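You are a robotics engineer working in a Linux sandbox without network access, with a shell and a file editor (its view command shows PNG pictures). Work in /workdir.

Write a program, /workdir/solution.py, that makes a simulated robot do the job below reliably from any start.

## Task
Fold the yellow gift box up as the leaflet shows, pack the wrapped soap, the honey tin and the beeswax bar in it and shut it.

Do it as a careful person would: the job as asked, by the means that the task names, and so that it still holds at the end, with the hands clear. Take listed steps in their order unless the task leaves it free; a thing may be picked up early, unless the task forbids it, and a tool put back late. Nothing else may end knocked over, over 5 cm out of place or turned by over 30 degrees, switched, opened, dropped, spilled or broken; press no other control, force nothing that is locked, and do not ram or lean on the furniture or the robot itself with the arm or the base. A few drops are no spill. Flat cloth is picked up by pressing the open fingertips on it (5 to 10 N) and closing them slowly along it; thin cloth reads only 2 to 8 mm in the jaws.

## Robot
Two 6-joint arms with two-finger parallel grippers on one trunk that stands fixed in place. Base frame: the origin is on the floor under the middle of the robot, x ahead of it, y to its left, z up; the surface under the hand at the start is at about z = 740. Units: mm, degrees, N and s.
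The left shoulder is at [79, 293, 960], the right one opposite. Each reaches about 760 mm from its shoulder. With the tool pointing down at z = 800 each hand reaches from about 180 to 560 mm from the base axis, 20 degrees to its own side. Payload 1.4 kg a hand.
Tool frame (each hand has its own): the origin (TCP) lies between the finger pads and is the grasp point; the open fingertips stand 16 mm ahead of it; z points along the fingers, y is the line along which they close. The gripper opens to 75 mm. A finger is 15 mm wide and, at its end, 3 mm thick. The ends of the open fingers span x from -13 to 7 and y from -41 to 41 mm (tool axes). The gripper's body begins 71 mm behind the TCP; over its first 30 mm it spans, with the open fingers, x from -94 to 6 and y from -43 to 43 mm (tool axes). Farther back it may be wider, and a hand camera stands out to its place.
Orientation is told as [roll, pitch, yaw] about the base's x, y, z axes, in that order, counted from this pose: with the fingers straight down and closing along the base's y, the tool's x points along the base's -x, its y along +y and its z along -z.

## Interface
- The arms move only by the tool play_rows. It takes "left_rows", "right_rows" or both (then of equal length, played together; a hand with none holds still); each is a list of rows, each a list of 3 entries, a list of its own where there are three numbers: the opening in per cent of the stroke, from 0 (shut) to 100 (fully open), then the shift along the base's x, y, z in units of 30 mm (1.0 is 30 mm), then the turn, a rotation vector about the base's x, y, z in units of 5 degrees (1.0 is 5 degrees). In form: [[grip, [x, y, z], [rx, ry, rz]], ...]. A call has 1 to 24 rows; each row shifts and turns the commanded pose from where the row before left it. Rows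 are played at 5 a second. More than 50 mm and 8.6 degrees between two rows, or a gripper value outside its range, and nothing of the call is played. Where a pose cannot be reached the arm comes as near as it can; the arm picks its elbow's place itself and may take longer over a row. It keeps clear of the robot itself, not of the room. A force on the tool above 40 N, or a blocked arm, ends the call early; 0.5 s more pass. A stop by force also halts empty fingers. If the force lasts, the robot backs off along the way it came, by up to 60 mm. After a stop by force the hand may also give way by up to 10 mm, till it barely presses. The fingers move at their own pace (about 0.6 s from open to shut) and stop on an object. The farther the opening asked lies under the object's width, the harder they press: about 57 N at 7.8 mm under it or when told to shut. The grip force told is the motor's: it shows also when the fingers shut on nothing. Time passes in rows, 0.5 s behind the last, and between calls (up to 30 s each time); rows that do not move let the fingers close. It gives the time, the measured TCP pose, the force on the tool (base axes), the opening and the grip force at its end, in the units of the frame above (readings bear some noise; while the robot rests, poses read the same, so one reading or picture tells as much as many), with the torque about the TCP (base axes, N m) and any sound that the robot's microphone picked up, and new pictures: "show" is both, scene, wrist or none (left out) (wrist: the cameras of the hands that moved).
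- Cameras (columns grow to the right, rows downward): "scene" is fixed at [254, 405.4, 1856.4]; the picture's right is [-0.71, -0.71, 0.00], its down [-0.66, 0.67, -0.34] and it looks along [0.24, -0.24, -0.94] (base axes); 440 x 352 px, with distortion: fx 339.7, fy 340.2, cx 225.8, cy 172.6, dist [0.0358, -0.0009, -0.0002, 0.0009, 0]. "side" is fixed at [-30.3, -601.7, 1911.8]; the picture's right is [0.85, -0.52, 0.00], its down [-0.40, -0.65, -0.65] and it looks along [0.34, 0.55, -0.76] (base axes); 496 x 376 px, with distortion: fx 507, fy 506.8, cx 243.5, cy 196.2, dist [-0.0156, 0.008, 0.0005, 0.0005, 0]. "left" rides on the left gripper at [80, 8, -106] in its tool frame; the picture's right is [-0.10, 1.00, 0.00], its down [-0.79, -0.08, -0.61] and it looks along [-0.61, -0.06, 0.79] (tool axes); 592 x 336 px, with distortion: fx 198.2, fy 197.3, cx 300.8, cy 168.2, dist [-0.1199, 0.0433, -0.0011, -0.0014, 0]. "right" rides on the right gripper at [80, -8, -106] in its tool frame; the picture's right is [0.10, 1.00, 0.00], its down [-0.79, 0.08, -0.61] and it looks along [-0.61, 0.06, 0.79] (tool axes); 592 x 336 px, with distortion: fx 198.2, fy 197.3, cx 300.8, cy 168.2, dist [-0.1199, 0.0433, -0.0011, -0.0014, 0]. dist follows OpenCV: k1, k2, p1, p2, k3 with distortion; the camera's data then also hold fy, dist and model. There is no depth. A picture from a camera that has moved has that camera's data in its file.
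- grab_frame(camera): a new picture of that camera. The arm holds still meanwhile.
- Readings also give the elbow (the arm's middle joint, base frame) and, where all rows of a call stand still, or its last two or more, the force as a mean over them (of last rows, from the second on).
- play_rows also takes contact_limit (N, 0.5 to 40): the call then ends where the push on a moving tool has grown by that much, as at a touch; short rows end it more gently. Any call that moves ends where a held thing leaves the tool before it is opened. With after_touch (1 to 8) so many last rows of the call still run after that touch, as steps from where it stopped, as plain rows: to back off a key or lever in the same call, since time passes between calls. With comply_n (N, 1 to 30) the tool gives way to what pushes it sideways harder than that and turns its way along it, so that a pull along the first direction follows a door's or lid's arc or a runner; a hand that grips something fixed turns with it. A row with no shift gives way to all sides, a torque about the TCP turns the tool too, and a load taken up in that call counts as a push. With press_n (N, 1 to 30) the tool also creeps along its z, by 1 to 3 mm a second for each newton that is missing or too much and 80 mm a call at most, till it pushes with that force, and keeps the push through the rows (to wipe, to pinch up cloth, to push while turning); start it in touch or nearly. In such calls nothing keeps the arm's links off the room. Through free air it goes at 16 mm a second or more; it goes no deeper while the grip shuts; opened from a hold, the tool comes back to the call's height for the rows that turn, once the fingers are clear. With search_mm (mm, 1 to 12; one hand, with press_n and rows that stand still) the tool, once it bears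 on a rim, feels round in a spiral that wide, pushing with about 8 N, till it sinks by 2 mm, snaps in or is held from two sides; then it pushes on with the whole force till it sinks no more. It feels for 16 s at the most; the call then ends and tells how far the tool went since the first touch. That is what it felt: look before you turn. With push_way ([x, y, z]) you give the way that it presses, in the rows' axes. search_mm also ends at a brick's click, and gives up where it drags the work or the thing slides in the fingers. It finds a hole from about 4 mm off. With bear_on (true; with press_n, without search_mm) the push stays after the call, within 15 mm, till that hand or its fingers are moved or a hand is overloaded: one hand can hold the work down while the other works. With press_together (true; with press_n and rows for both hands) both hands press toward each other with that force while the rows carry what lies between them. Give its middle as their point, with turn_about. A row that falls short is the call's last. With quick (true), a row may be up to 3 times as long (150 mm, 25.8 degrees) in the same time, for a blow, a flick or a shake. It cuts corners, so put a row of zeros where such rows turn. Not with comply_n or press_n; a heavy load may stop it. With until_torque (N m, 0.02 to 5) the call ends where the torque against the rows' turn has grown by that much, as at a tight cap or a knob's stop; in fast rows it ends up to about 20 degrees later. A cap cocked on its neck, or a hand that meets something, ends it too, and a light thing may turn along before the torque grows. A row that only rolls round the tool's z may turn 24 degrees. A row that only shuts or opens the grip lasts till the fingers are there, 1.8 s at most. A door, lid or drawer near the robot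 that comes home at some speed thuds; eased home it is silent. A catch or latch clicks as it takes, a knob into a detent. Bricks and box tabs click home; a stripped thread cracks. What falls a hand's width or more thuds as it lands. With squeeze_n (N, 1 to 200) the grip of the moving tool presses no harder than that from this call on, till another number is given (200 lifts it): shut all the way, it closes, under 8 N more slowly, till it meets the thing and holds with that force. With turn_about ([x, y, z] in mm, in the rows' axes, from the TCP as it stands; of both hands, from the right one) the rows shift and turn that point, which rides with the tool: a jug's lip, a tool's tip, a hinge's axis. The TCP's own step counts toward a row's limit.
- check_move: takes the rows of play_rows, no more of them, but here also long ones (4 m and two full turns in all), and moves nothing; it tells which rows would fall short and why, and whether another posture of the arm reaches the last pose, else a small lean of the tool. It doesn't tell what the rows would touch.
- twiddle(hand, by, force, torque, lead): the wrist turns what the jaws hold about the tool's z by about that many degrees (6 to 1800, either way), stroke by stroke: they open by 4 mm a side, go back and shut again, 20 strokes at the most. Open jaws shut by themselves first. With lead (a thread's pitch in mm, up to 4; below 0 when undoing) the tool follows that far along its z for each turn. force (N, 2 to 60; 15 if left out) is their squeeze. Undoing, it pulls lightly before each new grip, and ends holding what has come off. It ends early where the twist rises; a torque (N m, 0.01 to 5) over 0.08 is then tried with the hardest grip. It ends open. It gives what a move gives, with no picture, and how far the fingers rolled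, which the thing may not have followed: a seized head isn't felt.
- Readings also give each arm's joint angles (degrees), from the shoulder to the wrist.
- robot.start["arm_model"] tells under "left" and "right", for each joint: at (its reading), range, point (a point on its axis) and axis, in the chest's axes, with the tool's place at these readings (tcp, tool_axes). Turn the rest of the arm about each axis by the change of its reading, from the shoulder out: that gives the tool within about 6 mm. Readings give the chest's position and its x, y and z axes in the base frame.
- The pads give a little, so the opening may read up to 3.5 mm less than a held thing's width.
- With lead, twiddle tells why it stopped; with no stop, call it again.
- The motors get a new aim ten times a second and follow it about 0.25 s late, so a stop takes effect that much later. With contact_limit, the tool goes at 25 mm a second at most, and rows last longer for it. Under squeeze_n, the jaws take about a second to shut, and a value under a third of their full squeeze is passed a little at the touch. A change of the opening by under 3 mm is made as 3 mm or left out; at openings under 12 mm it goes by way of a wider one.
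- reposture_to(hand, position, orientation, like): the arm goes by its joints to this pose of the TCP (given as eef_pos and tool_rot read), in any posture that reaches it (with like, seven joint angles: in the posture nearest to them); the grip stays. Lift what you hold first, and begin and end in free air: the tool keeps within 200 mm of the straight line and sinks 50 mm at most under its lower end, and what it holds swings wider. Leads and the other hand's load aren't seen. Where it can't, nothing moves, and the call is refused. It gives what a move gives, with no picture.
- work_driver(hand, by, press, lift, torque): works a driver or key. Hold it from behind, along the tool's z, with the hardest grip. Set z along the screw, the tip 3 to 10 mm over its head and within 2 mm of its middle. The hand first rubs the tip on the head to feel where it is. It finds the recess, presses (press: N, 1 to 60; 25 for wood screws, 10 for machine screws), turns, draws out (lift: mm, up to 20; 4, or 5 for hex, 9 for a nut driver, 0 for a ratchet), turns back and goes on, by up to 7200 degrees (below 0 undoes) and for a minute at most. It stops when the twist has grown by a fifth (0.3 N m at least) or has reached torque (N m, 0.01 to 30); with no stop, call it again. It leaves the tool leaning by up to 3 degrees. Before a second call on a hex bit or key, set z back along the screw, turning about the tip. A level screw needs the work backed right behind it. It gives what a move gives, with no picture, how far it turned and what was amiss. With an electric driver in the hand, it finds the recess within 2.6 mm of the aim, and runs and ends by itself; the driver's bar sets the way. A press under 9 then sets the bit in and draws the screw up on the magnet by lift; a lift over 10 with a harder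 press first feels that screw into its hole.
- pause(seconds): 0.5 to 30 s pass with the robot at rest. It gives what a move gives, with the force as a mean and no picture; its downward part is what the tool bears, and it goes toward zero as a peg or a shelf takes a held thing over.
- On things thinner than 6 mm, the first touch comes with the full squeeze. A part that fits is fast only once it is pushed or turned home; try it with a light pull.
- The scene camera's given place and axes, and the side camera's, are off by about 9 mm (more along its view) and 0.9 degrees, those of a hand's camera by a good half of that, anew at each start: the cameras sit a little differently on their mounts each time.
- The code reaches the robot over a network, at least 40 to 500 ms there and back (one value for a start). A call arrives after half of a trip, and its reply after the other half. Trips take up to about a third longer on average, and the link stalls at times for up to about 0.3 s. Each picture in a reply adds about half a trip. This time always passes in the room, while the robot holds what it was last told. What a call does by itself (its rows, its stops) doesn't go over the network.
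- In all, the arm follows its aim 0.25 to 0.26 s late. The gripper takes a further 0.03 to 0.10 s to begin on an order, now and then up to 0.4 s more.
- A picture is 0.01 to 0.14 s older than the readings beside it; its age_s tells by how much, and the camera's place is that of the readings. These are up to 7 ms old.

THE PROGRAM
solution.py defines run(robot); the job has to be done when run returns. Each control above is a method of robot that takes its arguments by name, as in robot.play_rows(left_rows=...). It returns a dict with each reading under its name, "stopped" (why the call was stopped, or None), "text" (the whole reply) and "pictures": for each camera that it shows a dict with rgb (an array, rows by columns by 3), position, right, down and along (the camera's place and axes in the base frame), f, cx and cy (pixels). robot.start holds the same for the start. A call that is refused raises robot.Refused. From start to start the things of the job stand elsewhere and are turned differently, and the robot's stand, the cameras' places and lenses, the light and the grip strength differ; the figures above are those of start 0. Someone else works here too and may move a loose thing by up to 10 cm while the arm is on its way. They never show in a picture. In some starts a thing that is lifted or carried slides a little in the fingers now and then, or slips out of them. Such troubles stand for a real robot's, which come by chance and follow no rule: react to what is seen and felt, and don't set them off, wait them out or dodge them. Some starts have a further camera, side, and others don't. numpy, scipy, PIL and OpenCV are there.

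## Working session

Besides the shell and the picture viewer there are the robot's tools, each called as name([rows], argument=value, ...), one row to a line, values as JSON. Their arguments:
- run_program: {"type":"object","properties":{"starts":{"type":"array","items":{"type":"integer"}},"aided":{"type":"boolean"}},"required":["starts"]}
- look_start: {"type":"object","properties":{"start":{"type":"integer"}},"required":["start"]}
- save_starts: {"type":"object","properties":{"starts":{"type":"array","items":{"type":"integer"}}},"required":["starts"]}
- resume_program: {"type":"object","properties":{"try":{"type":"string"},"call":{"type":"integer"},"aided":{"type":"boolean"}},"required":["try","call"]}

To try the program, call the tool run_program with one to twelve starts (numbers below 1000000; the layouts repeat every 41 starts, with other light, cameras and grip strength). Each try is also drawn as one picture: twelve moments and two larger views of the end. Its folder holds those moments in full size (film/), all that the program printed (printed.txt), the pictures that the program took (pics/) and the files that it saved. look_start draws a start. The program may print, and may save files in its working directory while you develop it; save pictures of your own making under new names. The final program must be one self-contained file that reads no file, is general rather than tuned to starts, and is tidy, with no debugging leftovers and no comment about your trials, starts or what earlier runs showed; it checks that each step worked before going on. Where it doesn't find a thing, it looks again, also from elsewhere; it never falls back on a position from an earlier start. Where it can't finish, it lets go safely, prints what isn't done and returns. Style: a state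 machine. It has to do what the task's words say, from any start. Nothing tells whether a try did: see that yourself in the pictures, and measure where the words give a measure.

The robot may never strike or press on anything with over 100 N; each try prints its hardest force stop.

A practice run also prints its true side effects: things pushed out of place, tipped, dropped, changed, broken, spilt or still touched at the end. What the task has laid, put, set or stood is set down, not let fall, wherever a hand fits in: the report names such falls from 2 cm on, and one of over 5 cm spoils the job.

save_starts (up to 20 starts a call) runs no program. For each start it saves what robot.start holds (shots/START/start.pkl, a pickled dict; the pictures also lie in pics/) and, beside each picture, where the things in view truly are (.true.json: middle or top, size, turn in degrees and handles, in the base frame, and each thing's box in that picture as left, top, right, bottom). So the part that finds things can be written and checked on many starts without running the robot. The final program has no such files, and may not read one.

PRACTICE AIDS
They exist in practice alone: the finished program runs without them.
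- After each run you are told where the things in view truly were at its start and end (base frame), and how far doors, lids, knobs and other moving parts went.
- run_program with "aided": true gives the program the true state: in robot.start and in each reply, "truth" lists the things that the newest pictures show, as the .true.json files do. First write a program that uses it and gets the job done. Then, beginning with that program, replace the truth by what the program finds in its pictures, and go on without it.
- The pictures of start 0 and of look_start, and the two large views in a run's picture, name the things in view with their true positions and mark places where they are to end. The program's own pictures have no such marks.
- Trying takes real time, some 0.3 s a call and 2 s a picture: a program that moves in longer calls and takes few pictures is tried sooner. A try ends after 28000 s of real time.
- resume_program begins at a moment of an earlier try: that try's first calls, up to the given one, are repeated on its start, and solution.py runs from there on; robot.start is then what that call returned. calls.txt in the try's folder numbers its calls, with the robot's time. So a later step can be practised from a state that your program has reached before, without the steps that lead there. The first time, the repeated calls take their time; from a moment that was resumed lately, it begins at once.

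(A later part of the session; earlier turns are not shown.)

run_program(starts=[103,144,185,80,121,41,44,48], aided=true)

```text
start 103: the program ran to its end; ended at 211 s after 131 calls; force stops 0; side effects: none; picture: runs/066_start103/film.png
truly, at the start (base frame, mm): yellow gift box middle [475.0, 221.0, 741.0], turned -94.0 degrees; wrapped soap middle [771.0, -145.0, 756.0], turned -71.0 degrees; yellow gift box inside top [479.0, 221.0, 743.0], turned -94.0 degrees; honey tin middle [605.0, -210.0, 757.0], turned -68.0 degrees; beeswax bar middle [689.0, -177.0, 756.0], turned -64.0 degrees; yellow gift box right front ear middle [382.0, 119.0, 741.0], turned to -0.0 degrees (shut 90.0, open 0.0); yellow gift box front wall middle [388.0, 226.0, 741.0], turned to 0.0 degrees (shut 90.0, open 0.0); yellow gift box right outer wall middle [467.0, 96.0, 741.0], turned to -0.0 degrees (shut 90.0, open 0.0); yellow gift box right wall top middle [465.0, 56.0, 741.0], turned to 0.0 degrees (shut 90.0, open 0.0); yellow gift box left front ear middle [395.0, 334.0, 741.0], turned to -0.0 degrees (shut 90.0, open 0.0); yellow gift box right inner wall middle [462.0, 18.0, 741.0], turned to 0.0 degrees (shut 90.0, open 0.0); yellow gift box right back ear middle [555.0, 108.0, 741.0], turned to 0.0 degrees (shut 90.0, open 0.0); yellow gift box back wall middle [563.0, 216.0, 741.0], turned to -0.0 degrees (shut 90.0, open 0.0); yellow gift box left outer wall middle [483.0, 346.0, 741.0], turned to -0.0 degrees (shut 90.0, open 0.0); yellow gift box left wall top middle [485.0, 386.0, 741.0], turned to 0.0 degrees (shut 90.0, open 0.0); yellow gift box left back ear middle [568.0, 323.0, 741.0], turned to 0.0 degrees (shut 90.0, open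 0.0)
truly, at the end (base frame, mm): yellow gift box middle [475.0, 221.0, 741.0], turned -94.0 degrees; wrapped soap middle [619.0, -197.0, 756.0], turned 60.0 degrees; yellow gift box inside top [479.0, 221.0, 743.0], turned -94.0 degrees; honey tin middle [435.0, -89.0, 749.0], turned 75.0 degrees; beeswax bar middle [485.0, -185.0, 748.0], turned 89.0 degrees; goods board middle [689.0, -177.0, 744.0], turned -68.0 degrees; yellow gift box right inner wall middle [462.0, 18.0, 741.0], turned to 0.0 degrees (shut 90.0, open 0.0); yellow gift box right wall top middle [465.0, 56.0, 741.0], turned to 0.0 degrees (shut 90.0, open 0.0); yellow gift box right back ear middle [555.0, 108.0, 741.0], turned to 0.0 degrees (shut 90.0, open 0.0); yellow gift box right lid wing middle [642.0, 107.0, 741.0], turned to 0.0 degrees (shut 90.0, open 0.0); yellow gift box right outer wall middle [467.0, 96.0, 741.0], turned to -0.0 degrees (shut 90.0, open 0.0); yellow gift box left front ear middle [395.0, 334.0, 741.0], turned to -0.0 degrees (shut 90.0, open 0.0); yellow gift box left inner wall middle [488.0, 424.0, 741.0], turned to 0.0 degrees (shut 90.0, open 0.0); yellow gift box right front ear middle [382.0, 119.0, 741.0], turned to -0.0 degrees (shut 90.0, open 0.0); yellow gift box left wall top middle [485.0, 386.0, 741.0], turned to 0.0 degrees (shut 90.0, open 0.0); yellow gift box front wall middle [388.0, 226.0, 741.0], turned to 0.0 degrees (shut 90.0, open 0.0)
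truly, parts that move: yellow gift box right front ear turns from 90 (shut) to 0 (open) degrees: -0 at the start, -0 to -0 on the way, -0 at the end; yellow gift box front wall turns from 90 (shut) to 0 (open) degrees: 0 at the start, 0 to 0 on the way, 0 at the end; yellow gift box right outer wall turns from 90 (shut) to 0 (open) degrees: -0 at the start, -0 to -0 on the way, -0 at the end; yellow gift box right wall top turns from 90 (shut) to 0 (open) degrees: 0 at the start, 0 to 0 on the way, 0 at the end; yellow gift box left front ear turns from 90 (shut) to 0 (open) degrees: -0 at the start, -0 to -0 on the way, -0 at the end; yellow gift box right inner wall turns from 90 (shut) to 0 (open) degrees: 0 at the start, 0 to 0 on the way, 0 at the end; yellow gift box right back ear turns from 90 (shut) to 0 (open) degrees: 0 at the start, 0 to 0 on the way, 0 at the end; yellow gift box back wall turns from 90 (shut) to 0 (open) degrees: -0 at the start, -0 to -0 on the way, -0 at the end
True [ 772.1 -143.6  106. ] [ 771. -145.  756.  -71.    0.]
   goal [33.9  2.2 20. ] tip [34.7  2.5 20.8] z [ 0.9  0.  -0.4] [array([ 773., -144.,  760.,  -72.,    8.])]
   goal [-55.9  -3.6  15. ] tip [-50.1  -2.8  23.8] z [ 0.7  0.  -0.7] [array([ 695., -167.,  756.,  -71.,    0.])]
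True [ 697.6 -166.1  108. ] [ 695. -167.  756.  -71.    0.]
True [ 699.3 -169.   108.5] [ 695. -167.  756.  -71.    0.]
   goal [33.8  4.1 15. ] tip [34.3  4.1 17.8] z [ 0.7  0.  -0.7] [array([ 695., -167.,  756.,  -71.,    0.])]
   goal [-40.7  -4.9  15. ] tip [-36.2  -5.4  19.2] z [ 0.7  0.  -0.7] [array([ 628., -190.,  756.,  -70.,    0.])]
True [ 633.2 -188.7  109. ] [ 628. -190.  756.  -70.    0.]
True [ 627.1 -192.3   58.6] [ 619. -197.  756.   60.    0.]
t 210 in <function Spy.__getattr__.<locals>.f at 0x7eff9406efc0>

start 144: the program ran to its end; ended at 182 s after 133 calls; force stops 0; side effects: none; picture: runs/066_start144/film.png
truly, at the start (base frame, mm): yellow gift box middle [475.0, 221.0, 741.0], turned -94.0 degrees; wrapped soap middle [771.0, -145.0, 756.0], turned -71.0 degrees; yellow gift box inside top [479.0, 221.0, 743.0], turned -94.0 degrees; honey tin middle [605.0, -210.0, 757.0], turned -68.0 degrees; beeswax bar middle [689.0, -177.0, 756.0], turned -64.0 degrees; yellow gift box right front ear middle [382.0, 119.0, 741.0], turned to -0.0 degrees (shut 90.0, open 0.0); yellow gift box front wall middle [388.0, 226.0, 741.0], turned to 0.0 degrees (shut 90.0, open 0.0); yellow gift box right outer wall middle [467.0, 96.0, 741.0], turned to -0.0 degrees (shut 90.0, open 0.0); yellow gift box right wall top middle [465.0, 56.0, 741.0], turned to 0.0 degrees (shut 90.0, open 0.0); yellow gift box right inner wall middle [462.0, 18.0, 741.0], turned to 0.0 degrees (shut 90.0, open 0.0); yellow gift box left front ear middle [395.0, 334.0, 741.0], turned to -0.0 degrees (shut 90.0, open 0.0); yellow gift box right back ear middle [555.0, 108.0, 741.0], turned to 0.0 degrees (shut 90.0, open 0.0); yellow gift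 box back wall middle [563.0, 216.0, 741.0], turned to -0.0 degrees (shut 90.0, open 0.0); yellow gift box left outer wall middle [483.0, 346.0, 741.0], turned to -0.0 degrees (shut 90.0, open 0.0)
truly, at the end (base frame, mm): yellow gift box middle [475.0, 221.0, 741.0], turned -94.0 degrees; wrapped soap middle [618.0, -197.0, 756.0], turned 59.0 degrees; yellow gift box inside top [479.0, 221.0, 743.0], turned -94.0 degrees; honey tin middle [437.0, -82.0, 749.0], turned -11.0 degrees; beeswax bar middle [487.0, -178.0, 748.0], turned 88.0 degrees; goods board middle [689.0, -177.0, 744.0], turned -68.0 degrees; yellow gift box right inner wall middle [462.0, 18.0, 741.0], turned to 0.0 degrees (shut 90.0, open 0.0); yellow gift box right wall top middle [465.0, 56.0, 741.0], turned to 0.0 degrees (shut 90.0, open 0.0); yellow gift box right back ear middle [555.0, 108.0, 741.0], turned to 0.0 degrees (shut 90.0, open 0.0); yellow gift box right lid wing middle [642.0, 107.0, 741.0], turned to 0.0 degrees (shut 90.0, open 0.0); yellow gift box right outer wall middle [467.0, 96.0, 741.0], turned to -0.0 degrees (shut 90.0, open 0.0); yellow gift box left front ear middle [395.0, 334.0, 741.0], turned to -0.0 degrees (shut 90.0, open 0.0); yellow gift box left inner wall middle [488.0, 424.0, 741.0], turned to 0.0 degrees (shut 90.0, open 0.0); yellow gift box right front ear middle [382.0, 119.0, 741.0], turned to -0.0 degrees (shut 90.0, open 0.0); yellow gift box left wall top middle [485.0, 386.0, 741.0], turned to 0.0 degrees (shut 90.0, open 0.0); yellow gift box front wall middle [388.0, 226.0, 741.0], turned to 0.0 degrees (shut 90.0, open 0.0)
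truly, parts that move: yellow gift box right front ear turns from 90 (shut) to 0 (open) degrees: -0 at the start, -0 to -0 on the way, -0 at the end; yellow gift box front wall turns from 90 (shut) to 0 (open) degrees: 0 at the start, 0 to 0 on the way, 0 at the end; yellow gift box right outer wall turns from 90 (shut) to 0 (open) degrees: -0 at the start, -0 to -0 on the way, -0 at the end; yellow gift box right wall top turns from 90 (shut) to 0 (open) degrees: 0 at the start, 0 to 0 on the way, 0 at the end; yellow gift box right inner wall turns from 90 (shut) to 0 (open) degrees: 0 at the start, 0 to 0 on the way, 0 at the end; yellow gift box left front ear turns from 90 (shut) to 0 (open) degrees: -0 at the start, -0 to -0 on the way, -0 at the end; yellow gift box right back ear turns from 90 (shut) to 0 (open) degrees: 0 at the start, 0 to 0 on the way, 0 at the end; yellow gift box back wall turns from 90 (shut) to 0 (open) degrees: -0 at the start, -0 to -0 on the way, -0 at the end
True [ 767.7 -144.2  106.4] [ 771. -145.  756.  -71.    0.]
   goal [33.9  2.3 20. ] tip [33.3  2.3 19.8] z [ 0.9  0.  -0.4] [array([ 771., -145.,  757.,  -71.,    2.])]
   goal [-55.9  -3.9  15. ] tip [-49.8  -4.   21.5] z [ 0.7  0.  -0.7] [array([ 694., -168.,  756.,  -71.,    0.])]
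True [ 692.3 -166.6  108.6] [ 693. -168.  756.  -71.    0.]
True [ 696.1 -168.9  110.6] [ 693. -168.  756.  -71.    0.]
True [ 692.3 -170.1  108.4] [ 693. -168.  756.  -71.    0.]
   goal [33.8  4.  15. ] tip [35.2  4.2 17.3] z [ 0.7  0.  -0.7] [array([ 693., -168.,  756.,  -71.,    0.])]
   goal [-25.8  -3.1  15. ] tip [-22.1  -3.4  18.9] z [ 0.7  0.  -0.7] [array([ 641., -186.,  756.,  -70.,    0.])]
True [ 639.7 -184.2  109.4] [ 641. -186.  756.  -70.    0.]
True [ 618.2 -193.2   58.6] [ 618. -197.  756.   59.    0.]
t 182 in <function Spy.__getattr__.<locals>.f at 0x7f095b7b6020>

start 185: the program ran to its end; ended at 209 s after 143 calls; force stops 0; side effects: none; picture: runs/066_start185/film.png
truly, at the start (base frame, mm): yellow gift box middle [475.0, 221.0, 741.0], turned -94.0 degrees; wrapped soap middle [771.0, -145.0, 756.0], turned -71.0 degrees; yellow gift box inside top [479.0, 221.0, 743.0], turned -94.0 degrees; honey tin middle [605.0, -210.0, 757.0], turned -68.0 degrees; beeswax bar middle [689.0, -177.0, 756.0], turned -64.0 degrees; yellow gift box right front ear middle [382.0, 119.0, 741.0], turned to -0.0 degrees (shut 90.0, open 0.0); yellow gift box front wall middle [388.0, 226.0, 741.0], turned to 0.0 degrees (shut 90.0, open 0.0); yellow gift box right outer wall middle [467.0, 96.0, 741.0], turned to -0.0 degrees (shut 90.0, open 0.0); yellow gift box right wall top middle [465.0, 56.0, 741.0], turned to 0.0 degrees (shut 90.0, open 0.0); yellow gift box right inner wall middle [462.0, 18.0, 741.0], turned to 0.0 degrees (shut 90.0, open 0.0); yellow gift box left front ear middle [395.0, 334.0, 741.0], turned to -0.0 degrees (shut 90.0, open 0.0); yellow gift box right back ear middle [555.0, 108.0, 741.0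], turned to 0.0 degrees (shut 90.0, open 0.0); yellow gift box back wall middle [563.0, 216.0, 741.0], turned to -0.0 degrees (shut 90.0, open 0.0); yellow gift box left outer wall middle [483.0, 346.0, 741.0], turned to -0.0 degrees (shut 90.0, open 0.0); yellow gift box left wall top middle [485.0, 386.0, 741.0], turned to 0.0 degrees (shut 90.0, open 0.0); yellow gift box right lid wing middle [642.0, 107.0, 741.0], turned to 0.0 degrees (shut 90.0, open 0.0)
truly, at the end (base frame, mm): yellow gift box middle [475.0, 221.0, 741.0], turned -94.0 degrees; wrapped soap middle [616.0, -203.0, 756.0], turned 57.0 degrees; yellow gift box inside top [479.0, 221.0, 743.0], turned -94.0 degrees; honey tin middle [430.0, -83.0, 749.0], turned -6.0 degrees; beeswax bar middle [481.0, -173.0, 748.0], turned 90.0 degrees; goods board middle [689.0, -177.0, 744.0], turned -68.0 degrees; yellow gift box right inner wall middle [462.0, 18.0, 741.0], turned to 0.0 degrees (shut 90.0, open 0.0); yellow gift box right wall top middle [465.0, 56.0, 741.0], turned to 0.0 degrees (shut 90.0, open 0.0); yellow gift box right back ear middle [555.0, 108.0, 741.0], turned to 0.0 degrees (shut 90.0, open 0.0); yellow gift box right lid wing middle [642.0, 107.0, 741.0], turned to 0.0 degrees (shut 90.0, open 0.0); yellow gift box right outer wall middle [467.0, 96.0, 741.0], turned to -0.0 degrees (shut 90.0, open 0.0); yellow gift box left front ear middle [395.0, 334.0, 741.0], turned to -0.0 degrees (shut 90.0, open 0.0); yellow gift box right front ear middle [382.0, 119.0, 741.0], turned to -0.0 degrees (shut 90.0, open 0.0); yellow gift box left inner wall middle [488.0, 424.0, 741.0], turned to 0.0 degrees (shut 90.0, open 0.0); yellow gift box left wall top middle [485.0, 386.0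, 741.0], turned to 0.0 degrees (shut 90.0, open 0.0); yellow gift box front wall middle [388.0, 226.0, 741.0], turned to 0.0 degrees (shut 90.0, open 0.0)
truly, parts that move: yellow gift box right front ear turns from 90 (shut) to 0 (open) degrees: -0 at the start, -0 to -0 on the way, -0 at the end; yellow gift box front wall turns from 90 (shut) to 0 (open) degrees: 0 at the start, 0 to 0 on the way, 0 at the end; yellow gift box right outer wall turns from 90 (shut) to 0 (open) degrees: -0 at the start, -0 to -0 on the way, -0 at the end; yellow gift box right wall top turns from 90 (shut) to 0 (open) degrees: 0 at the start, 0 to 0 on the way, 0 at the end; yellow gift box right inner wall turns from 90 (shut) to 0 (open) degrees: 0 at the start, 0 to 0 on the way, 0 at the end; yellow gift box left front ear turns from 90 (shut) to 0 (open) degrees: -0 at the start, -0 to -0 on the way, -0 at the end; yellow gift box right back ear turns from 90 (shut) to 0 (open) degrees: 0 at the start, 0 to 0 on the way, 0 at the end; yellow gift box back wall turns from 90 (shut) to 0 (open) degrees: -0 at the start, -0 to -0 on the way, -0 at the end
True [ 775.  -147.1  107.6] [ 771. -145.  756.  -71.    0.]
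   goal [33.8  3.3 20. ] tip [33.7  3.4 20.8] z [ 0.9  0.  -0.4] [array([ 772., -144.,  759.,  -72.,    6.])]
   goal [-55.7  -5.4  15. ] tip [-48.1  -3.6  23. ] z [ 0.7  0.  -0.7] [array([ 698., -168.,  756.,  -70.,    0.])]
True [ 702.6 -170.8  109.2] [ 697. -168.  756.  -70.    0.]
   goal [33.7  4.7 15. ] tip [34.4  4.3 17.9] z [ 0.7  0.  -0.7] [array([ 697., -168.,  756.,  -70.,    0.]), array([ 605., -210.,  757.,  -68.,    0.])]
   goal [ 4.   0.5 15. ] tip [ 8.4  1.7 18.5] z [ 0.7  0.  -0.7] [array([ 672., -176.,  756.,  -70.,    0.]), array([ 605., -210.,  757.,  -68.,    0.])]
True [ 680.2 -176.4  109.2] [ 672. -176.  756.  -70.    0.]
True [ 676.9 -181.5  107.8] [ 672. -176.  756.  -70.    0.]
   goal [33.8  4.1 15. ] tip [35.6  4.5 16.4] z [ 0.5  0.  -0.9] [array([ 672., -176.,  756.,  -70.,    0.])]
   goal [-10.9  -1.3  15. ] tip [-2.8 -2.1 16.9] z [ 0.5  0.  -0.9] [array([ 637., -187.,  756.,  -71.,    0.])]
True [ 643.7 -189.2  108.7] [ 637. -187.  756.  -71.    0.]
True [ 622.8 -203.9   56.4] [ 616. -203.  756.   57.    0.]
t 208 in <function Spy.__getattr__.<locals>.f at 0x7f9529b25f80>

start 80: the program ran to its end; ended at 106 s after 82 calls; force stops 0; side effects: none; picture: runs/066_start80/film.png
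truly, at the start (base frame, mm): yellow gift box middle [471.0, 218.0, 741.0], turned -102.0 degrees; wrapped soap middle [655.0, -212.0, 756.0], turned 155.0 degrees; yellow gift box inside top [475.0, 217.0, 743.0], turned -102.0 degrees; honey tin middle [723.0, -47.0, 757.0], turned 158.0 degrees; beeswax bar middle [689.0, -130.0, 756.0], turned 162.0 degrees; yellow gift box right front ear middle [365.0, 130.0, 741.0], turned to -0.0 degrees (shut 90.0, open 0.0); yellow gift box front wall middle [386.0, 236.0, 741.0], turned to -0.0 degrees (shut 90.0, open 0.0); yellow gift box right outer wall middle [446.0, 95.0, 741.0], turned to -0.0 degrees (shut 90.0, open 0.0); yellow gift box right wall top middle [438.0, 56.0, 741.0], turned to 0.0 degrees (shut 90.0, open 0.0); yellow gift box right inner wall middle [430.0, 18.0, 741.0], turned to 0.0 degrees (shut 90.0, open 0.0); yellow gift box left front ear middle [409.0, 341.0, 741.0], turned to -0.0 degrees (shut 90.0, open 0.0); yellow gift box right back ear middle [534.0, 94.0, 741.0], turned to 0.0 degrees (shut 90.0, open 0.0); yellow gift box left outer wall middle [497.0, 340.0, 741.0], turned to -0.0 degrees (shut 90.0, open 0.0); yellow gift box back wall middle [558.0, 200.0, 741.0], turned to -0.0 degrees (shut 90.0, open 0.0); yellow gift box left wall top middle [505.0, 379.0, 741.0], turned to 0.0 degrees (shut 90.0, open 0.0); yellow gift box left back ear middle [578.0, 305.0, 741.0], turned to 0.0 degrees (shut 90.0, open 0.0)
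truly, at the end (base frame, mm): yellow gift box middle [471.0, 218.0, 741.0], turned -102.0 degrees; wrapped soap middle [655.0, -212.0, 756.0], turned 155.0 degrees; yellow gift box inside top [475.0, 217.0, 743.0], turned -102.0 degrees; honey tin middle [535.0, -85.0, 749.0], turned -126.0 degrees; beeswax bar middle [689.0, -130.0, 756.0], turned 162.0 degrees; yellow gift box right inner wall middle [430.0, 18.0, 741.0], turned to 0.0 degrees (shut 90.0, open 0.0); yellow gift box right wall top middle [438.0, 56.0, 741.0], turned to 0.0 degrees (shut 90.0, open 0.0); goods board middle [689.0, -130.0, 744.0], turned 158.0 degrees; yellow gift box right back ear middle [534.0, 94.0, 741.0], turned to 0.0 degrees (shut 90.0, open 0.0); yellow gift box right outer wall middle [446.0, 95.0, 741.0], turned to -0.0 degrees (shut 90.0, open 0.0); yellow gift box right lid wing middle [620.0, 81.0, 741.0], turned to 0.0 degrees (shut 90.0, open 0.0); yellow gift box right front ear middle [365.0, 130.0, 741.0], turned to -0.0 degrees (shut 90.0, open 0.0); yellow gift box back wall middle [558.0, 200.0, 741.0], turned to -0.0 degrees (shut 90.0, open 0.0); yellow gift box lid middle [642.0, 182.0, 741.0], turned to -0.0 degrees (shut 90.0, open 0.0); yellow gift box tuck flap middle [723.0, 165.0, 741.0], turned to -0.0 degrees (shut 90.0, open 0.0); yellow gift box left front ear middle [409.0, 341.0, 741.0], turned to -0.0 degrees (shut 90.0, open 0.0)
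truly, parts that move: yellow gift box right front ear turns from 90 (shut) to 0 (open) degrees: -0 at the start, -0 to -0 on the way, -0 at the end; yellow gift box front wall turns from 90 (shut) to 0 (open) degrees: -0 at the start, -0 to -0 on the way, -0 at the end; yellow gift box right outer wall turns from 90 (shut) to 0 (open) degrees: -0 at the start, -0 to -0 on the way, -0 at the end; yellow gift box right wall top turns from 90 (shut) to 0 (open) degrees: 0 at the start, 0 to 0 on the way, 0 at the end; yellow gift box right inner wall turns from 90 (shut) to 0 (open) degrees: 0 at the start, 0 to 0 on the way, 0 at the end; yellow gift box left front ear turns from 90 (shut) to 0 (open) degrees: -0 at the start, -0 to -0 on the way, -0 at the end; yellow gift box right back ear turns from 90 (shut) to 0 (open) degrees: 0 at the start, 0 to 0 on the way, 0 at the end; yellow gift box left outer wall turns from 90 (shut) to 0 (open) degrees: -0 at the start, -0 to -0 on the way, -0 at the end
True [727.8 -49.9 153.3] [723. -47. 757. 158.   0.]
   goal [37.1  8.4 18.3] tip [37.2  8.1 21.4] z [ 0.9  0.  -0.5] [array([ 689., -130.,  756.,  162.,    0.]), array([724., -46., 760., 156.,   7.])]
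   goal [ 7.8  1.8 16.7] tip [13.1  4.  24.6] z [ 0.8  0.  -0.6] [array([ 689., -130.,  756.,  162.,    0.]), array([706., -57., 757., 158.,   0.])]
True [709.  -61.  151.2] [706. -57. 757. 158.   0.]
True [531.2 -91.7  46.3] [ 535.  -85.  749. -126.    0.]
t 106 in <function Spy.__getattr__.<locals>.f at 0x7f35eb22f740>

start 121: the program ran to its end; ended at 182 s after 141 calls; force stops 0; side effects: none; picture: runs/066_start121/film.png
truly, at the start (base frame, mm): yellow gift box middle [471.0, 218.0, 741.0], turned -102.0 degrees; wrapped soap middle [655.0, -212.0, 756.0], turned 155.0 degrees; yellow gift box inside top [475.0, 217.0, 743.0], turned -102.0 degrees; honey tin middle [723.0, -47.0, 757.0], turned 158.0 degrees; beeswax bar middle [689.0, -130.0, 756.0], turned 162.0 degrees; yellow gift box right front ear middle [365.0, 130.0, 741.0], turned to -0.0 degrees (shut 90.0, open 0.0); yellow gift box front wall middle [386.0, 236.0, 741.0], turned to -0.0 degrees (shut 90.0, open 0.0); yellow gift box right outer wall middle [446.0, 95.0, 741.0], turned to -0.0 degrees (shut 90.0, open 0.0); yellow gift box right wall top middle [438.0, 56.0, 741.0], turned to 0.0 degrees (shut 90.0, open 0.0); yellow gift box right inner wall middle [430.0, 18.0, 741.0], turned to 0.0 degrees (shut 90.0, open 0.0); yellow gift box left front ear middle [409.0, 341.0, 741.0], turned to -0.0 degrees (shut 90.0, open 0.0); yellow gift box right back ear middle [534.0, 94.0, 741.0], turned to 0.0 degrees (shut 90.0, open 0.0); yellow gift box back wall middle [558.0, 200.0, 741.0], turned to -0.0 degrees (shut 90.0, open 0.0); yellow gift box left outer wall middle [497.0, 340.0, 741.0], turned to -0.0 degrees (shut 90.0, open 0.0); yellow gift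 box left wall top middle [505.0, 379.0, 741.0], turned to 0.0 degrees (shut 90.0, open 0.0); yellow gift box left back ear middle [578.0, 305.0, 741.0], turned to 0.0 degrees (shut 90.0, open 0.0)
truly, at the end (base frame, mm): yellow gift box middle [471.0, 218.0, 741.0], turned -102.0 degrees; wrapped soap middle [655.0, -212.0, 756.0], turned 155.0 degrees; yellow gift box inside top [475.0, 217.0, 743.0], turned -102.0 degrees; honey tin middle [531.0, -82.0, 749.0], turned -140.0 degrees; beeswax bar middle [689.0, -130.0, 756.0], turned 162.0 degrees; goods board middle [689.0, -130.0, 744.0], turned 158.0 degrees; yellow gift box right inner wall middle [430.0, 18.0, 741.0], turned to 0.0 degrees (shut 90.0, open 0.0); yellow gift box right wall top middle [438.0, 56.0, 741.0], turned to 0.0 degrees (shut 90.0, open 0.0); yellow gift box right back ear middle [534.0, 94.0, 741.0], turned to 0.0 degrees (shut 90.0, open 0.0); yellow gift box right lid wing middle [620.0, 81.0, 741.0], turned to 0.0 degrees (shut 90.0, open 0.0); yellow gift box right outer wall middle [446.0, 95.0, 741.0], turned to -0.0 degrees (shut 90.0, open 0.0); yellow gift box right front ear middle [365.0, 130.0, 741.0], turned to -0.0 degrees (shut 90.0, open 0.0); yellow gift box lid middle [642.0, 182.0, 741.0], turned to -0.0 degrees (shut 90.0, open 0.0); yellow gift box back wall middle [558.0, 200.0, 741.0], turned to -0.0 degrees (shut 90.0, open 0.0); yellow gift box tuck flap middle [723.0, 165.0, 741.0], turned to -0.0 degrees (shut 90.0, open 0.0); yellow gift box left front ear middle [409.0, 341.0, 741.0], turned to -0.0 degrees (shut 90.0, open 0.0)
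truly, parts that move: yellow gift box right front ear turns from 90 (shut) to 0 (open) degrees: -0 at the start, -0 to -0 on the way, -0 at the end; yellow gift box front wall turns from 90 (shut) to 0 (open) degrees: -0 at the start, -0 to -0 on the way, -0 at the end; yellow gift box right outer wall turns from 90 (shut) to 0 (open) degrees: -0 at the start, -0 to -0 on the way, -0 at the end; yellow gift box right wall top turns from 90 (shut) to 0 (open) degrees: 0 at the start, 0 to 0 on the way, 0 at the end; yellow gift box right inner wall turns from 90 (shut) to 0 (open) degrees: 0 at the start, 0 to 0 on the way, 0 at the end; yellow gift box left front ear turns from 90 (shut) to 0 (open) degrees: -0 at the start, -0 to -0 on the way, -0 at the end; yellow gift box right back ear turns from 90 (shut) to 0 (open) degrees: 0 at the start, 0 to 0 on the way, 0 at the end; yellow gift box back wall turns from 90 (shut) to 0 (open) degrees: -0 at the start, -0 to -0 on the way, -0 at the end
True [730.5 -46.8  60.9] [723. -47. 757. 158.   0.]
   goal [37.4  6.8 16.7] tip [40.6  8.  22.8] z [ 0.8  0.  -0.6] [array([ 689., -130.,  756.,  162.,    0.]), array([727., -45., 763., 157.,  13.])]
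   goal [ 7.9  1.4 16.7] tip [18.7  2.4 27.8] z [ 0.8  0.  -0.6] [array([ 689., -130.,  756.,  162.,    0.]), array([722., -48., 757., 158.,   0.])]
True [730.8 -49.1  58. ] [723. -48. 757. 158.   0.]
   goal [37.7  4.9 16.7] tip [41.5  4.1 22.5] z [ 0.8  0.  -0.6] [array([ 689., -130.,  756.,  162.,    0.]), array([726., -47., 763., 156.,  14.])]
   goal [ 7.9  1.  16.7] tip [10.7  2.  14.6] z [ 0.8  0.  -0.6] [array([ 689., -130.,  756.,  162.,    0.]), array([719., -50., 757., 157.,   0.])]
True [727.3 -50.3  58.7] [719. -50. 757. 157.   0.]
   goal [37.6  5.4 16.7] tip [38.9  2.7 23.2] z [ 0.8  0.  -0.6] [array([ 689., -130.,  756.,  162.,    0.]), array([721., -49., 761., 155.,   8.])]
   goal [ 7.9  1.1 16.7] tip [13.  -0.7 26.2] z [ 0.8  0.  -0.6] [array([ 689., -130.,  756.,  162.,    0.]), array([714., -53., 757., 156.,   0.])]
True [726.1 -52.8  55.4] [714. -53. 757. 156.   0.]
   goal [37.9  3.4 16.7] tip [42.1  5.7 21. ] z [ 0.8  0.  -0.6] [array([ 689., -130.,  756.,  162.,    0.]), array([718., -51., 764., 154.,  15.])]
   goal [ 8.   0.7 15. ] tip [15.5  2.3 22.7] z [ 0.7  0.  -0.7] [array([ 689., -130.,  756.,  162.,    0.]), array([696., -60., 757., 157.,   0.])]
True [699.5 -65.8 131.1] [695. -61. 757. 157.   0.]
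True [534.7 -84.2  70.4] [ 531.  -82.  749. -140.    0.]
t 181 in <function Spy.__getattr__.<locals>.f at 0x7f62aab65ee0>

start 41: the program ran to its end; ended at 185 s after 142 calls; force stops 0; side effects: none; picture: runs/066_start41/film.png
truly, at the start (base frame, mm): yellow gift box middle [371.0, 201.0, 741.0], turned -100.0 degrees; wrapped soap middle [510.0, -228.0, 756.0], turned -108.0 degrees; yellow gift box inside top [375.0, 201.0, 743.0], turned -100.0 degrees; honey tin middle [339.0, -181.0, 757.0], turned -105.0 degrees; beeswax bar middle [425.0, -204.0, 756.0], turned -101.0 degrees; yellow gift box front wall middle [284.0, 216.0, 741.0], turned to 0.0 degrees (shut 90.0, open 0.0); yellow gift box right outer wall middle [349.0, 78.0, 741.0], turned to -0.0 degrees (shut 90.0, open 0.0); yellow gift box back wall middle [457.0, 186.0, 741.0], turned to -0.0 degrees (shut 90.0, open 0.0); yellow gift box right front ear middle [267.0, 110.0, 741.0], turned to -0.0 degrees (shut 90.0, open 0.0); yellow gift box right back ear middle [437.0, 80.0, 741.0], turned to 0.0 degrees (shut 90.0, open 0.0); yellow gift box right wall top middle [342.0, 39.0, 741.0], turned to 0.0 degrees (shut 90.0, open 0.0); yellow gift box left outer wall middle [392.0, 324.0, 741.0], turned to -0.0 degrees (shut 90.0, open 0.0); yellow gift box left front ear middle [304.0, 322.0, 741.0], turned to -0.0 degrees (shut 90.0, open 0.0); yellow gift box left back ear middle [474.0, 292.0, 741.0], turned to 0.0 degrees (shut 90.0, open 0.0); yellow gift box right inner wall middle [336.0, 1.0, 741.0], turned to 0.0 degrees (shut 90.0, open 0.0); yellow gift box left wall top middle [399.0, 364.0, 741.0], turned to 0.0 degrees (shut 90.0, open 0.0)
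truly, at the end (base frame, mm): yellow gift box middle [371.0, 201.0, 741.0], turned -100.0 degrees; wrapped soap middle [493.0, -239.0, 756.0], turned -108.0 degrees; yellow gift box inside top [375.0, 201.0, 743.0], turned -100.0 degrees; honey tin middle [311.0, -203.0, 757.0], turned -106.0 degrees; beeswax bar middle [427.0, -218.0, 756.0], turned -100.0 degrees; goods board middle [425.0, -204.0, 744.0], turned -105.0 degrees; yellow gift box right inner wall middle [336.0, 1.0, 741.0], turned to 0.0 degrees (shut 90.0, open 0.0); yellow gift box right wall top middle [342.0, 39.0, 741.0], turned to 0.0 degrees (shut 90.0, open 0.0); yellow gift box right back ear middle [437.0, 80.0, 741.0], turned to 0.0 degrees (shut 90.0, open 0.0); yellow gift box right lid wing middle [524.0, 69.0, 741.0], turned to 0.0 degrees (shut 90.0, open 0.0); yellow gift box right outer wall middle [349.0, 78.0, 741.0], turned to -0.0 degrees (shut 90.0, open 0.0); yellow gift box left front ear middle [304.0, 322.0, 741.0], turned to -0.0 degrees (shut 90.0, open 0.0); yellow gift box right front ear middle [267.0, 110.0, 741.0], turned to -0.0 degrees (shut 90.0, open 0.0); yellow gift box left inner wall middle [406.0, 402.0, 741.0], turned to 0.0 degrees (shut 90.0, open 0.0); yellow gift box left wall top middle [399.0, 364.0, 741.0], turned to 0.0 degrees (shut 90.0, open 0.0); yellow gift box left outer wall middle [392.0, 324.0, 741.0], turned to -0.0 degrees (shut 90.0, open 0.0)
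truly, parts that move: yellow gift box front wall turns from 90 (shut) to 0 (open) degrees: 0 at the start, 0 to 0 on the way, 0 at the end; yellow gift box right outer wall turns from 90 (shut) to 0 (open) degrees: -0 at the start, -0 to -0 on the way, -0 at the end; yellow gift box back wall turns from 90 (shut) to 0 (open) degrees: -0 at the start, -0 to -0 on the way, -0 at the end; yellow gift box right front ear turns from 90 (shut) to 0 (open) degrees: -0 at the start, -0 to -0 on the way, -0 at the end; yellow gift box right back ear turns from 90 (shut) to 0 (open) degrees: 0 at the start, 0 to 0 on the way, 0 at the end; yellow gift box right wall top turns from 90 (shut) to 0 (open) degrees: 0 at the start, 0 to 0 on the way, 0 at the end; yellow gift box left outer wall turns from 90 (shut) to 0 (open) degrees: -0 at the start, -0 to -0 on the way, -0 at the end; yellow gift box left front ear turns from 90 (shut) to 0 (open) degrees: -0 at the start, -0 to -0 on the way, -0 at the end
   goal [23.4 43.  15. ] tip [24.1 43.2 14.1] z [ 0.3  0.  -1. ] [array([ 510., -228.,  756., -108.,    0.]), array([ 425., -204.,  756., -101.,    0.])]
   goal [ 9.1 16.7 15. ] tip [13.1 19.1 15.3] z [ 0.3  0.  -1. ] [array([ 507., -244.,  756., -108.,    0.]), array([ 425., -204.,  756., -101.,    0.])]
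wrapped soap wanted [ -9.5 -28.5   0. ] got [ -3. -16.   0.   1.   0.]
   goal [-22.4 -41.9  15. ] tip [-21.3 -41.3  16. ] z [ 0.3  0.  -1. ] [array([ 507., -244.,  756., -107.,    0.]), array([ 425., -204.,  756., -101.,    0.]), array([ 339., -181.,  757., -105.,    0.])]
   goal [ -8.3 -15.4  15. ] tip [ -8.2 -15.5  15.2] z [ 0.3  0.  -1. ] [array([ 507., -244.,  756., -107.,    0.]), array([ 432., -183.,  756., -103.,    0.]), array([ 339., -181.,  757., -105.,    0.])]
beeswax bar wanted [ 6.6 29.3  0. ] got [ 7. 21.  0. -2.  0.]
   goal [36.6 10.2 15. ] tip [35.9 10.1 14.1] z [ 0.3  0.  -1. ] [array([ 432., -183.,  756., -103.,    0.]), array([ 339., -181.,  757., -105.,    0.])]
   goal [-6.7 -1.9 15. ] tip [-0.2 -1.9 18.6] z [ 0.3  0.  -1. ] [array([ 432., -183.,  756., -103.,    0.]), array([ 312., -202.,  757., -106.,    0.])]
honey tin wanted [-34.7 -28.6   0. ] got [-28. -22.   0.  -1.   0.]
   goal [ 30.8 -14.5  15. ] tip [ 32.7 -14.3  17.3] z [ 0.3  0.  -1. ] [array([ 507., -244.,  756., -107.,    0.]), array([ 432., -183.,  756., -103.,    0.])]
   goal [ 3.6 -1.7 15. ] tip [11.5 -2.4 20.3] z [ 0.3  0.  -1. ] [array([ 495., -239.,  756., -108.,    0.]), array([ 432., -183.,  756., -103.,    0.])]
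wrapped soap wanted [-28.6   9.    0. ] got [-14.   5.   0.  -1.   0.]
   goal [25.2 40.3 15. ] tip [25.9 41.2 16. ] z [ 0.3  0.  -1. ] [array([ 493., -239.,  756., -108.,    0.]), array([ 432., -183.,  756., -103.,    0.]), array([ 311., -202.,  757., -106.,    0.])]
   goal [ 1.3  2.1 15. ] tip [ 3.2  3.3 16. ] z [ 0.3  0.  -1. ] [array([ 493., -239.,  756., -108.,    0.]), array([ 427., -218.,  756., -100.,    0.]), array([ 311., -202.,  757., -106.,    0.])]
beeswax bar wanted [-10.8 -43.7   0. ] got [ -5. -35.   0.   3.   0.]
t 184 in <function Spy.__getattr__.<locals>.f at 0x7fd32cbb7ba0>

start 44: the program ran to its end; ended at 121 s after 97 calls; force stops 0; side effects: none; picture: runs/066_start44/film.png
truly, at the start (base frame, mm): yellow gift box middle [480.0, 241.0, 741.0], turned -132.0 degrees; wrapped soap middle [699.0, -164.0, 756.0], turned -101.0 degrees; yellow gift box inside top [483.0, 239.0, 743.0], turned -132.0 degrees; honey tin middle [523.0, -138.0, 757.0], turned -98.0 degrees; beeswax bar middle [612.0, -151.0, 756.0], turned -94.0 degrees; yellow gift box right front ear middle [344.0, 219.0, 741.0], turned to -0.0 degrees (shut 90.0, open 0.0); yellow gift box right inner wall middle [344.0, 90.0, 741.0], turned to 0.0 degrees (shut 90.0, open 0.0); yellow gift box right wall top middle [370.0, 119.0, 741.0], turned to 0.0 degrees (shut 90.0, open 0.0); yellow gift box right outer wall middle [397.0, 148.0, 741.0], turned to -0.0 degrees (shut 90.0, open 0.0); yellow gift box right back ear middle [473.0, 103.0, 741.0], turned to 0.0 degrees (shut 90.0, open 0.0); yellow gift box front wall middle [415.0, 300.0, 741.0], turned to 0.0 degrees (shut 90.0, open 0.0); yellow gift box back wall middle [546.0, 183.0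, 741.0], turned to -0.0 degrees (shut 90.0, open 0.0); yellow gift box right lid wing middle [540.0, 48.0, 741.0], turned to 0.0 degrees (shut 90.0, open 0.0); yellow gift box left front ear middle [487.0, 379.0, 741.0], turned to -0.0 degrees (shut 90.0, open 0.0); yellow gift box lid middle [610.0, 125.0, 741.0], turned to -0.0 degrees (shut 90.0, open 0.0); yellow gift box left outer wall middle [563.0, 335.0, 741.0], turned to -0.0 degrees (shut 90.0, open 0.0)
truly, at the end (base frame, mm): yellow gift box middle [480.0, 241.0, 741.0], turned -132.0 degrees; wrapped soap middle [636.0, -157.0, 756.0], turned -151.0 degrees; yellow gift box inside top [483.0, 239.0, 743.0], turned -132.0 degrees; honey tin middle [523.0, -138.0, 757.0], turned -98.0 degrees; beeswax bar middle [381.0, -37.0, 748.0], turned -151.0 degrees; goods board middle [612.0, -151.0, 744.0], turned -98.0 degrees; yellow gift box right lid wing middle [540.0, 48.0, 741.0], turned to 0.0 degrees (shut 90.0, open 0.0); yellow gift box tuck flap middle [672.0, 70.0, 741.0], turned to -0.0 degrees (shut 90.0, open 0.0); yellow gift box lid middle [610.0, 125.0, 741.0], turned to -0.0 degrees (shut 90.0, open 0.0); yellow gift box right back ear middle [473.0, 103.0, 741.0], turned to 0.0 degrees (shut 90.0, open 0.0); yellow gift box back wall middle [546.0, 183.0, 741.0], turned to -0.0 degrees (shut 90.0, open 0.0); yellow gift box right inner wall middle [344.0, 90.0, 741.0], turned to 0.0 degrees (shut 90.0, open 0.0); yellow gift box right wall top middle [370.0, 119.0, 741.0], turned to 0.0 degrees (shut 90.0, open 0.0); yellow gift box left lid wing middle [679.0, 203.0, 741.0], turned to 0.0 degrees (shut 90.0, open 0.0); yellow gift box right outer wall middle [397.0, 148.0, 741.0], turned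 to -0.0 degrees (shut 90.0, open 0.0); yellow gift box front wall middle [415.0, 300.0, 741.0], turned to 0.0 degrees (shut 90.0, open 0.0)
truly, parts that move: yellow gift box right front ear turns from 90 (shut) to 0 (open) degrees: -0 at the start, -0 to -0 on the way, -0 at the end; yellow gift box right inner wall turns from 90 (shut) to 0 (open) degrees: 0 at the start, 0 to 0 on the way, 0 at the end; yellow gift box right wall top turns from 90 (shut) to 0 (open) degrees: 0 at the start, 0 to 0 on the way, 0 at the end; yellow gift box right outer wall turns from 90 (shut) to 0 (open) degrees: -0 at the start, -0 to -0 on the way, -0 at the end; yellow gift box right back ear turns from 90 (shut) to 0 (open) degrees: 0 at the start, 0 to 0 on the way, 0 at the end; yellow gift box front wall turns from 90 (shut) to 0 (open) degrees: 0 at the start, 0 to 0 on the way, 0 at the end; yellow gift box back wall turns from 90 (shut) to 0 (open) degrees: -0 at the start, -0 to -0 on the way, -0 at the end; yellow gift box right lid wing turns from 90 (shut) to 0 (open) degrees: 0 at the start, 0 to 0 on the way, 0 at the end
True [ 711.3 -159.3   79. ] [ 699. -164.  756. -101.    0.]
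   goal [ 31.2 -13.4  15. ] tip [ 32.4 -13.5  18.5] z [ 0.7  0.  -0.7] [array([ 699., -164.,  756., -101.,    0.])]
   goal [ 3.7 -1.6 15. ] tip [ 6.7 -2.2 19.3] z [ 0.7  0.  -0.7] [array([ 672., -159.,  756., -101.,    0.])]
True [ 689.5 -157.6   78.9] [ 672. -159.  756. -101.    0.]
True [ 651.6 -154.1   30.5] [ 636. -157.  756. -151.    0.]
t 121 in <function Spy.__getattr__.<locals>.f at 0x7f183082e480>

start 48: the program ran to its end; ended at 106 s after 83 calls; force stops 0; side effects: none; picture: runs/066_start48/film.png
truly, at the start (base frame, mm): yellow gift box middle [465.0, 347.0, 741.0], turned -100.0 degrees; wrapped soap middle [545.0, -52.0, 756.0], turned 74.0 degrees; yellow gift box inside top [469.0, 347.0, 743.0], turned -100.0 degrees; honey tin middle [719.0, -90.0, 757.0], turned 77.0 degrees; beeswax bar middle [631.0, -71.0, 756.0], turned 81.0 degrees; yellow gift box right front ear middle [360.0, 257.0, 741.0], turned to -0.0 degrees (shut 90.0, open 0.0); yellow gift box right outer wall middle [442.0, 224.0, 741.0], turned to -0.0 degrees (shut 90.0, open 0.0); yellow gift box right wall top middle [435.0, 185.0, 741.0], turned to 0.0 degrees (shut 90.0, open 0.0); yellow gift box front wall middle [379.0, 363.0, 741.0], turned to -0.0 degrees (shut 90.0, open 0.0); yellow gift box right inner wall middle [428.0, 147.0, 741.0], turned to 0.0 degrees (shut 90.0, open 0.0); yellow gift box right back ear middle [531.0, 226.0, 741.0], turned to 0.0 degrees (shut 90.0, open 0.0); yellow gift box back wall middle [552.0, 332.0, 741.0], turned to -0.0 degrees (shut 90.0, open 0.0); yellow gift box left front ear middle [399.0, 469.0, 741.0], turned to -0.0 degrees (shut 90.0, open 0.0); yellow gift box left outer wall middle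 [487.0, 470.0, 741.0], turned to -0.0 degrees (shut 90.0, open 0.0); yellow gift box right lid wing middle [617.0, 214.0, 741.0], turned to 0.0 degrees (shut 90.0, open 0.0); yellow gift box left back ear middle [569.0, 438.0, 741.0], turned to 0.0 degrees (shut 90.0, open 0.0)
truly, at the end (base frame, mm): yellow gift box middle [465.0, 347.0, 741.0], turned -100.0 degrees; wrapped soap middle [545.0, -52.0, 756.0], turned 74.0 degrees; yellow gift box inside top [469.0, 347.0, 743.0], turned -100.0 degrees; honey tin middle [491.0, -37.0, 756.0], turned 64.0 degrees; beeswax bar middle [631.0, -71.0, 756.0], turned 81.0 degrees; goods board middle [631.0, -71.0, 744.0], turned 77.0 degrees; yellow gift box right inner wall middle [428.0, 147.0, 741.0], turned to 0.0 degrees (shut 90.0, open 0.0); yellow gift box right wall top middle [435.0, 185.0, 741.0], turned to 0.0 degrees (shut 90.0, open 0.0); yellow gift box right back ear middle [531.0, 226.0, 741.0], turned to 0.0 degrees (shut 90.0, open 0.0); yellow gift box right outer wall middle [442.0, 224.0, 741.0], turned to -0.0 degrees (shut 90.0, open 0.0); yellow gift box right lid wing middle [617.0, 214.0, 741.0], turned to 0.0 degrees (shut 90.0, open 0.0); yellow gift box right front ear middle [360.0, 257.0, 741.0], turned to -0.0 degrees (shut 90.0, open 0.0); yellow gift box front wall middle [379.0, 363.0, 741.0], turned to -0.0 degrees (shut 90.0, open 0.0); yellow gift box left front ear middle [399.0, 469.0, 741.0], turned to -0.0 degrees (shut 90.0, open 0.0); yellow gift box back wall middle [552.0, 332.0, 741.0], turned to -0.0 degrees (shut 90.0, open 0.0); yellow gift box lid middle [636.0, 316.0, 741.0], turned to -0.0 degrees (shut 90.0, open 0.0)
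truly, parts that move: yellow gift box right front ear turns from 90 (shut) to 0 (open) degrees: -0 at the start, -0 to -0 on the way, -0 at the end; yellow gift box right outer wall turns from 90 (shut) to 0 (open) degrees: -0 at the start, -0 to -0 on the way, -0 at the end; yellow gift box right wall top turns from 90 (shut) to 0 (open) degrees: 0 at the start, 0 to 0 on the way, 0 at the end; yellow gift box front wall turns from 90 (shut) to 0 (open) degrees: -0 at the start, -0 to -0 on the way, -0 at the end; yellow gift box right inner wall turns from 90 (shut) to 0 (open) degrees: 0 at the start, 0 to 0 on the way, 0 at the end; yellow gift box right back ear turns from 90 (shut) to 0 (open) degrees: 0 at the start, 0 to 0 on the way, 0 at the end; yellow gift box back wall turns from 90 (shut) to 0 (open) degrees: -0 at the start, -0 to -0 on the way, -0 at the end; yellow gift box left front ear turns from 90 (shut) to 0 (open) degrees: -0 at the start, -0 to -0 on the way, -0 at the end
True [723.5 -87.8  49.7] [719. -90. 757.  77.   0.]
   goal [32.2 20.1 16.7] tip [32.3 20.9 19.3] z [ 0.8  0.  -0.6] [array([631., -71., 756.,  81.,   0.]), array([718., -91., 757.,  77.,   0.])]
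   goal [ 6.8  4.2 15. ] tip [12.2  3.7 19.9] z [ 0.7  0.  -0.7] [array([631., -71., 756.,  81.,   0.]), array([ 706., -113.,  757.,   82.,    0.])]
True [ 711.  -113.9   48.7] [ 706. -114.  757.   82.    0.]
True [497.8 -35.7  57.2] [491. -37. 756.  64.  16.]
t 105 in <function Spy.__getattr__.<locals>.f at 0x7ff37482b880>
```

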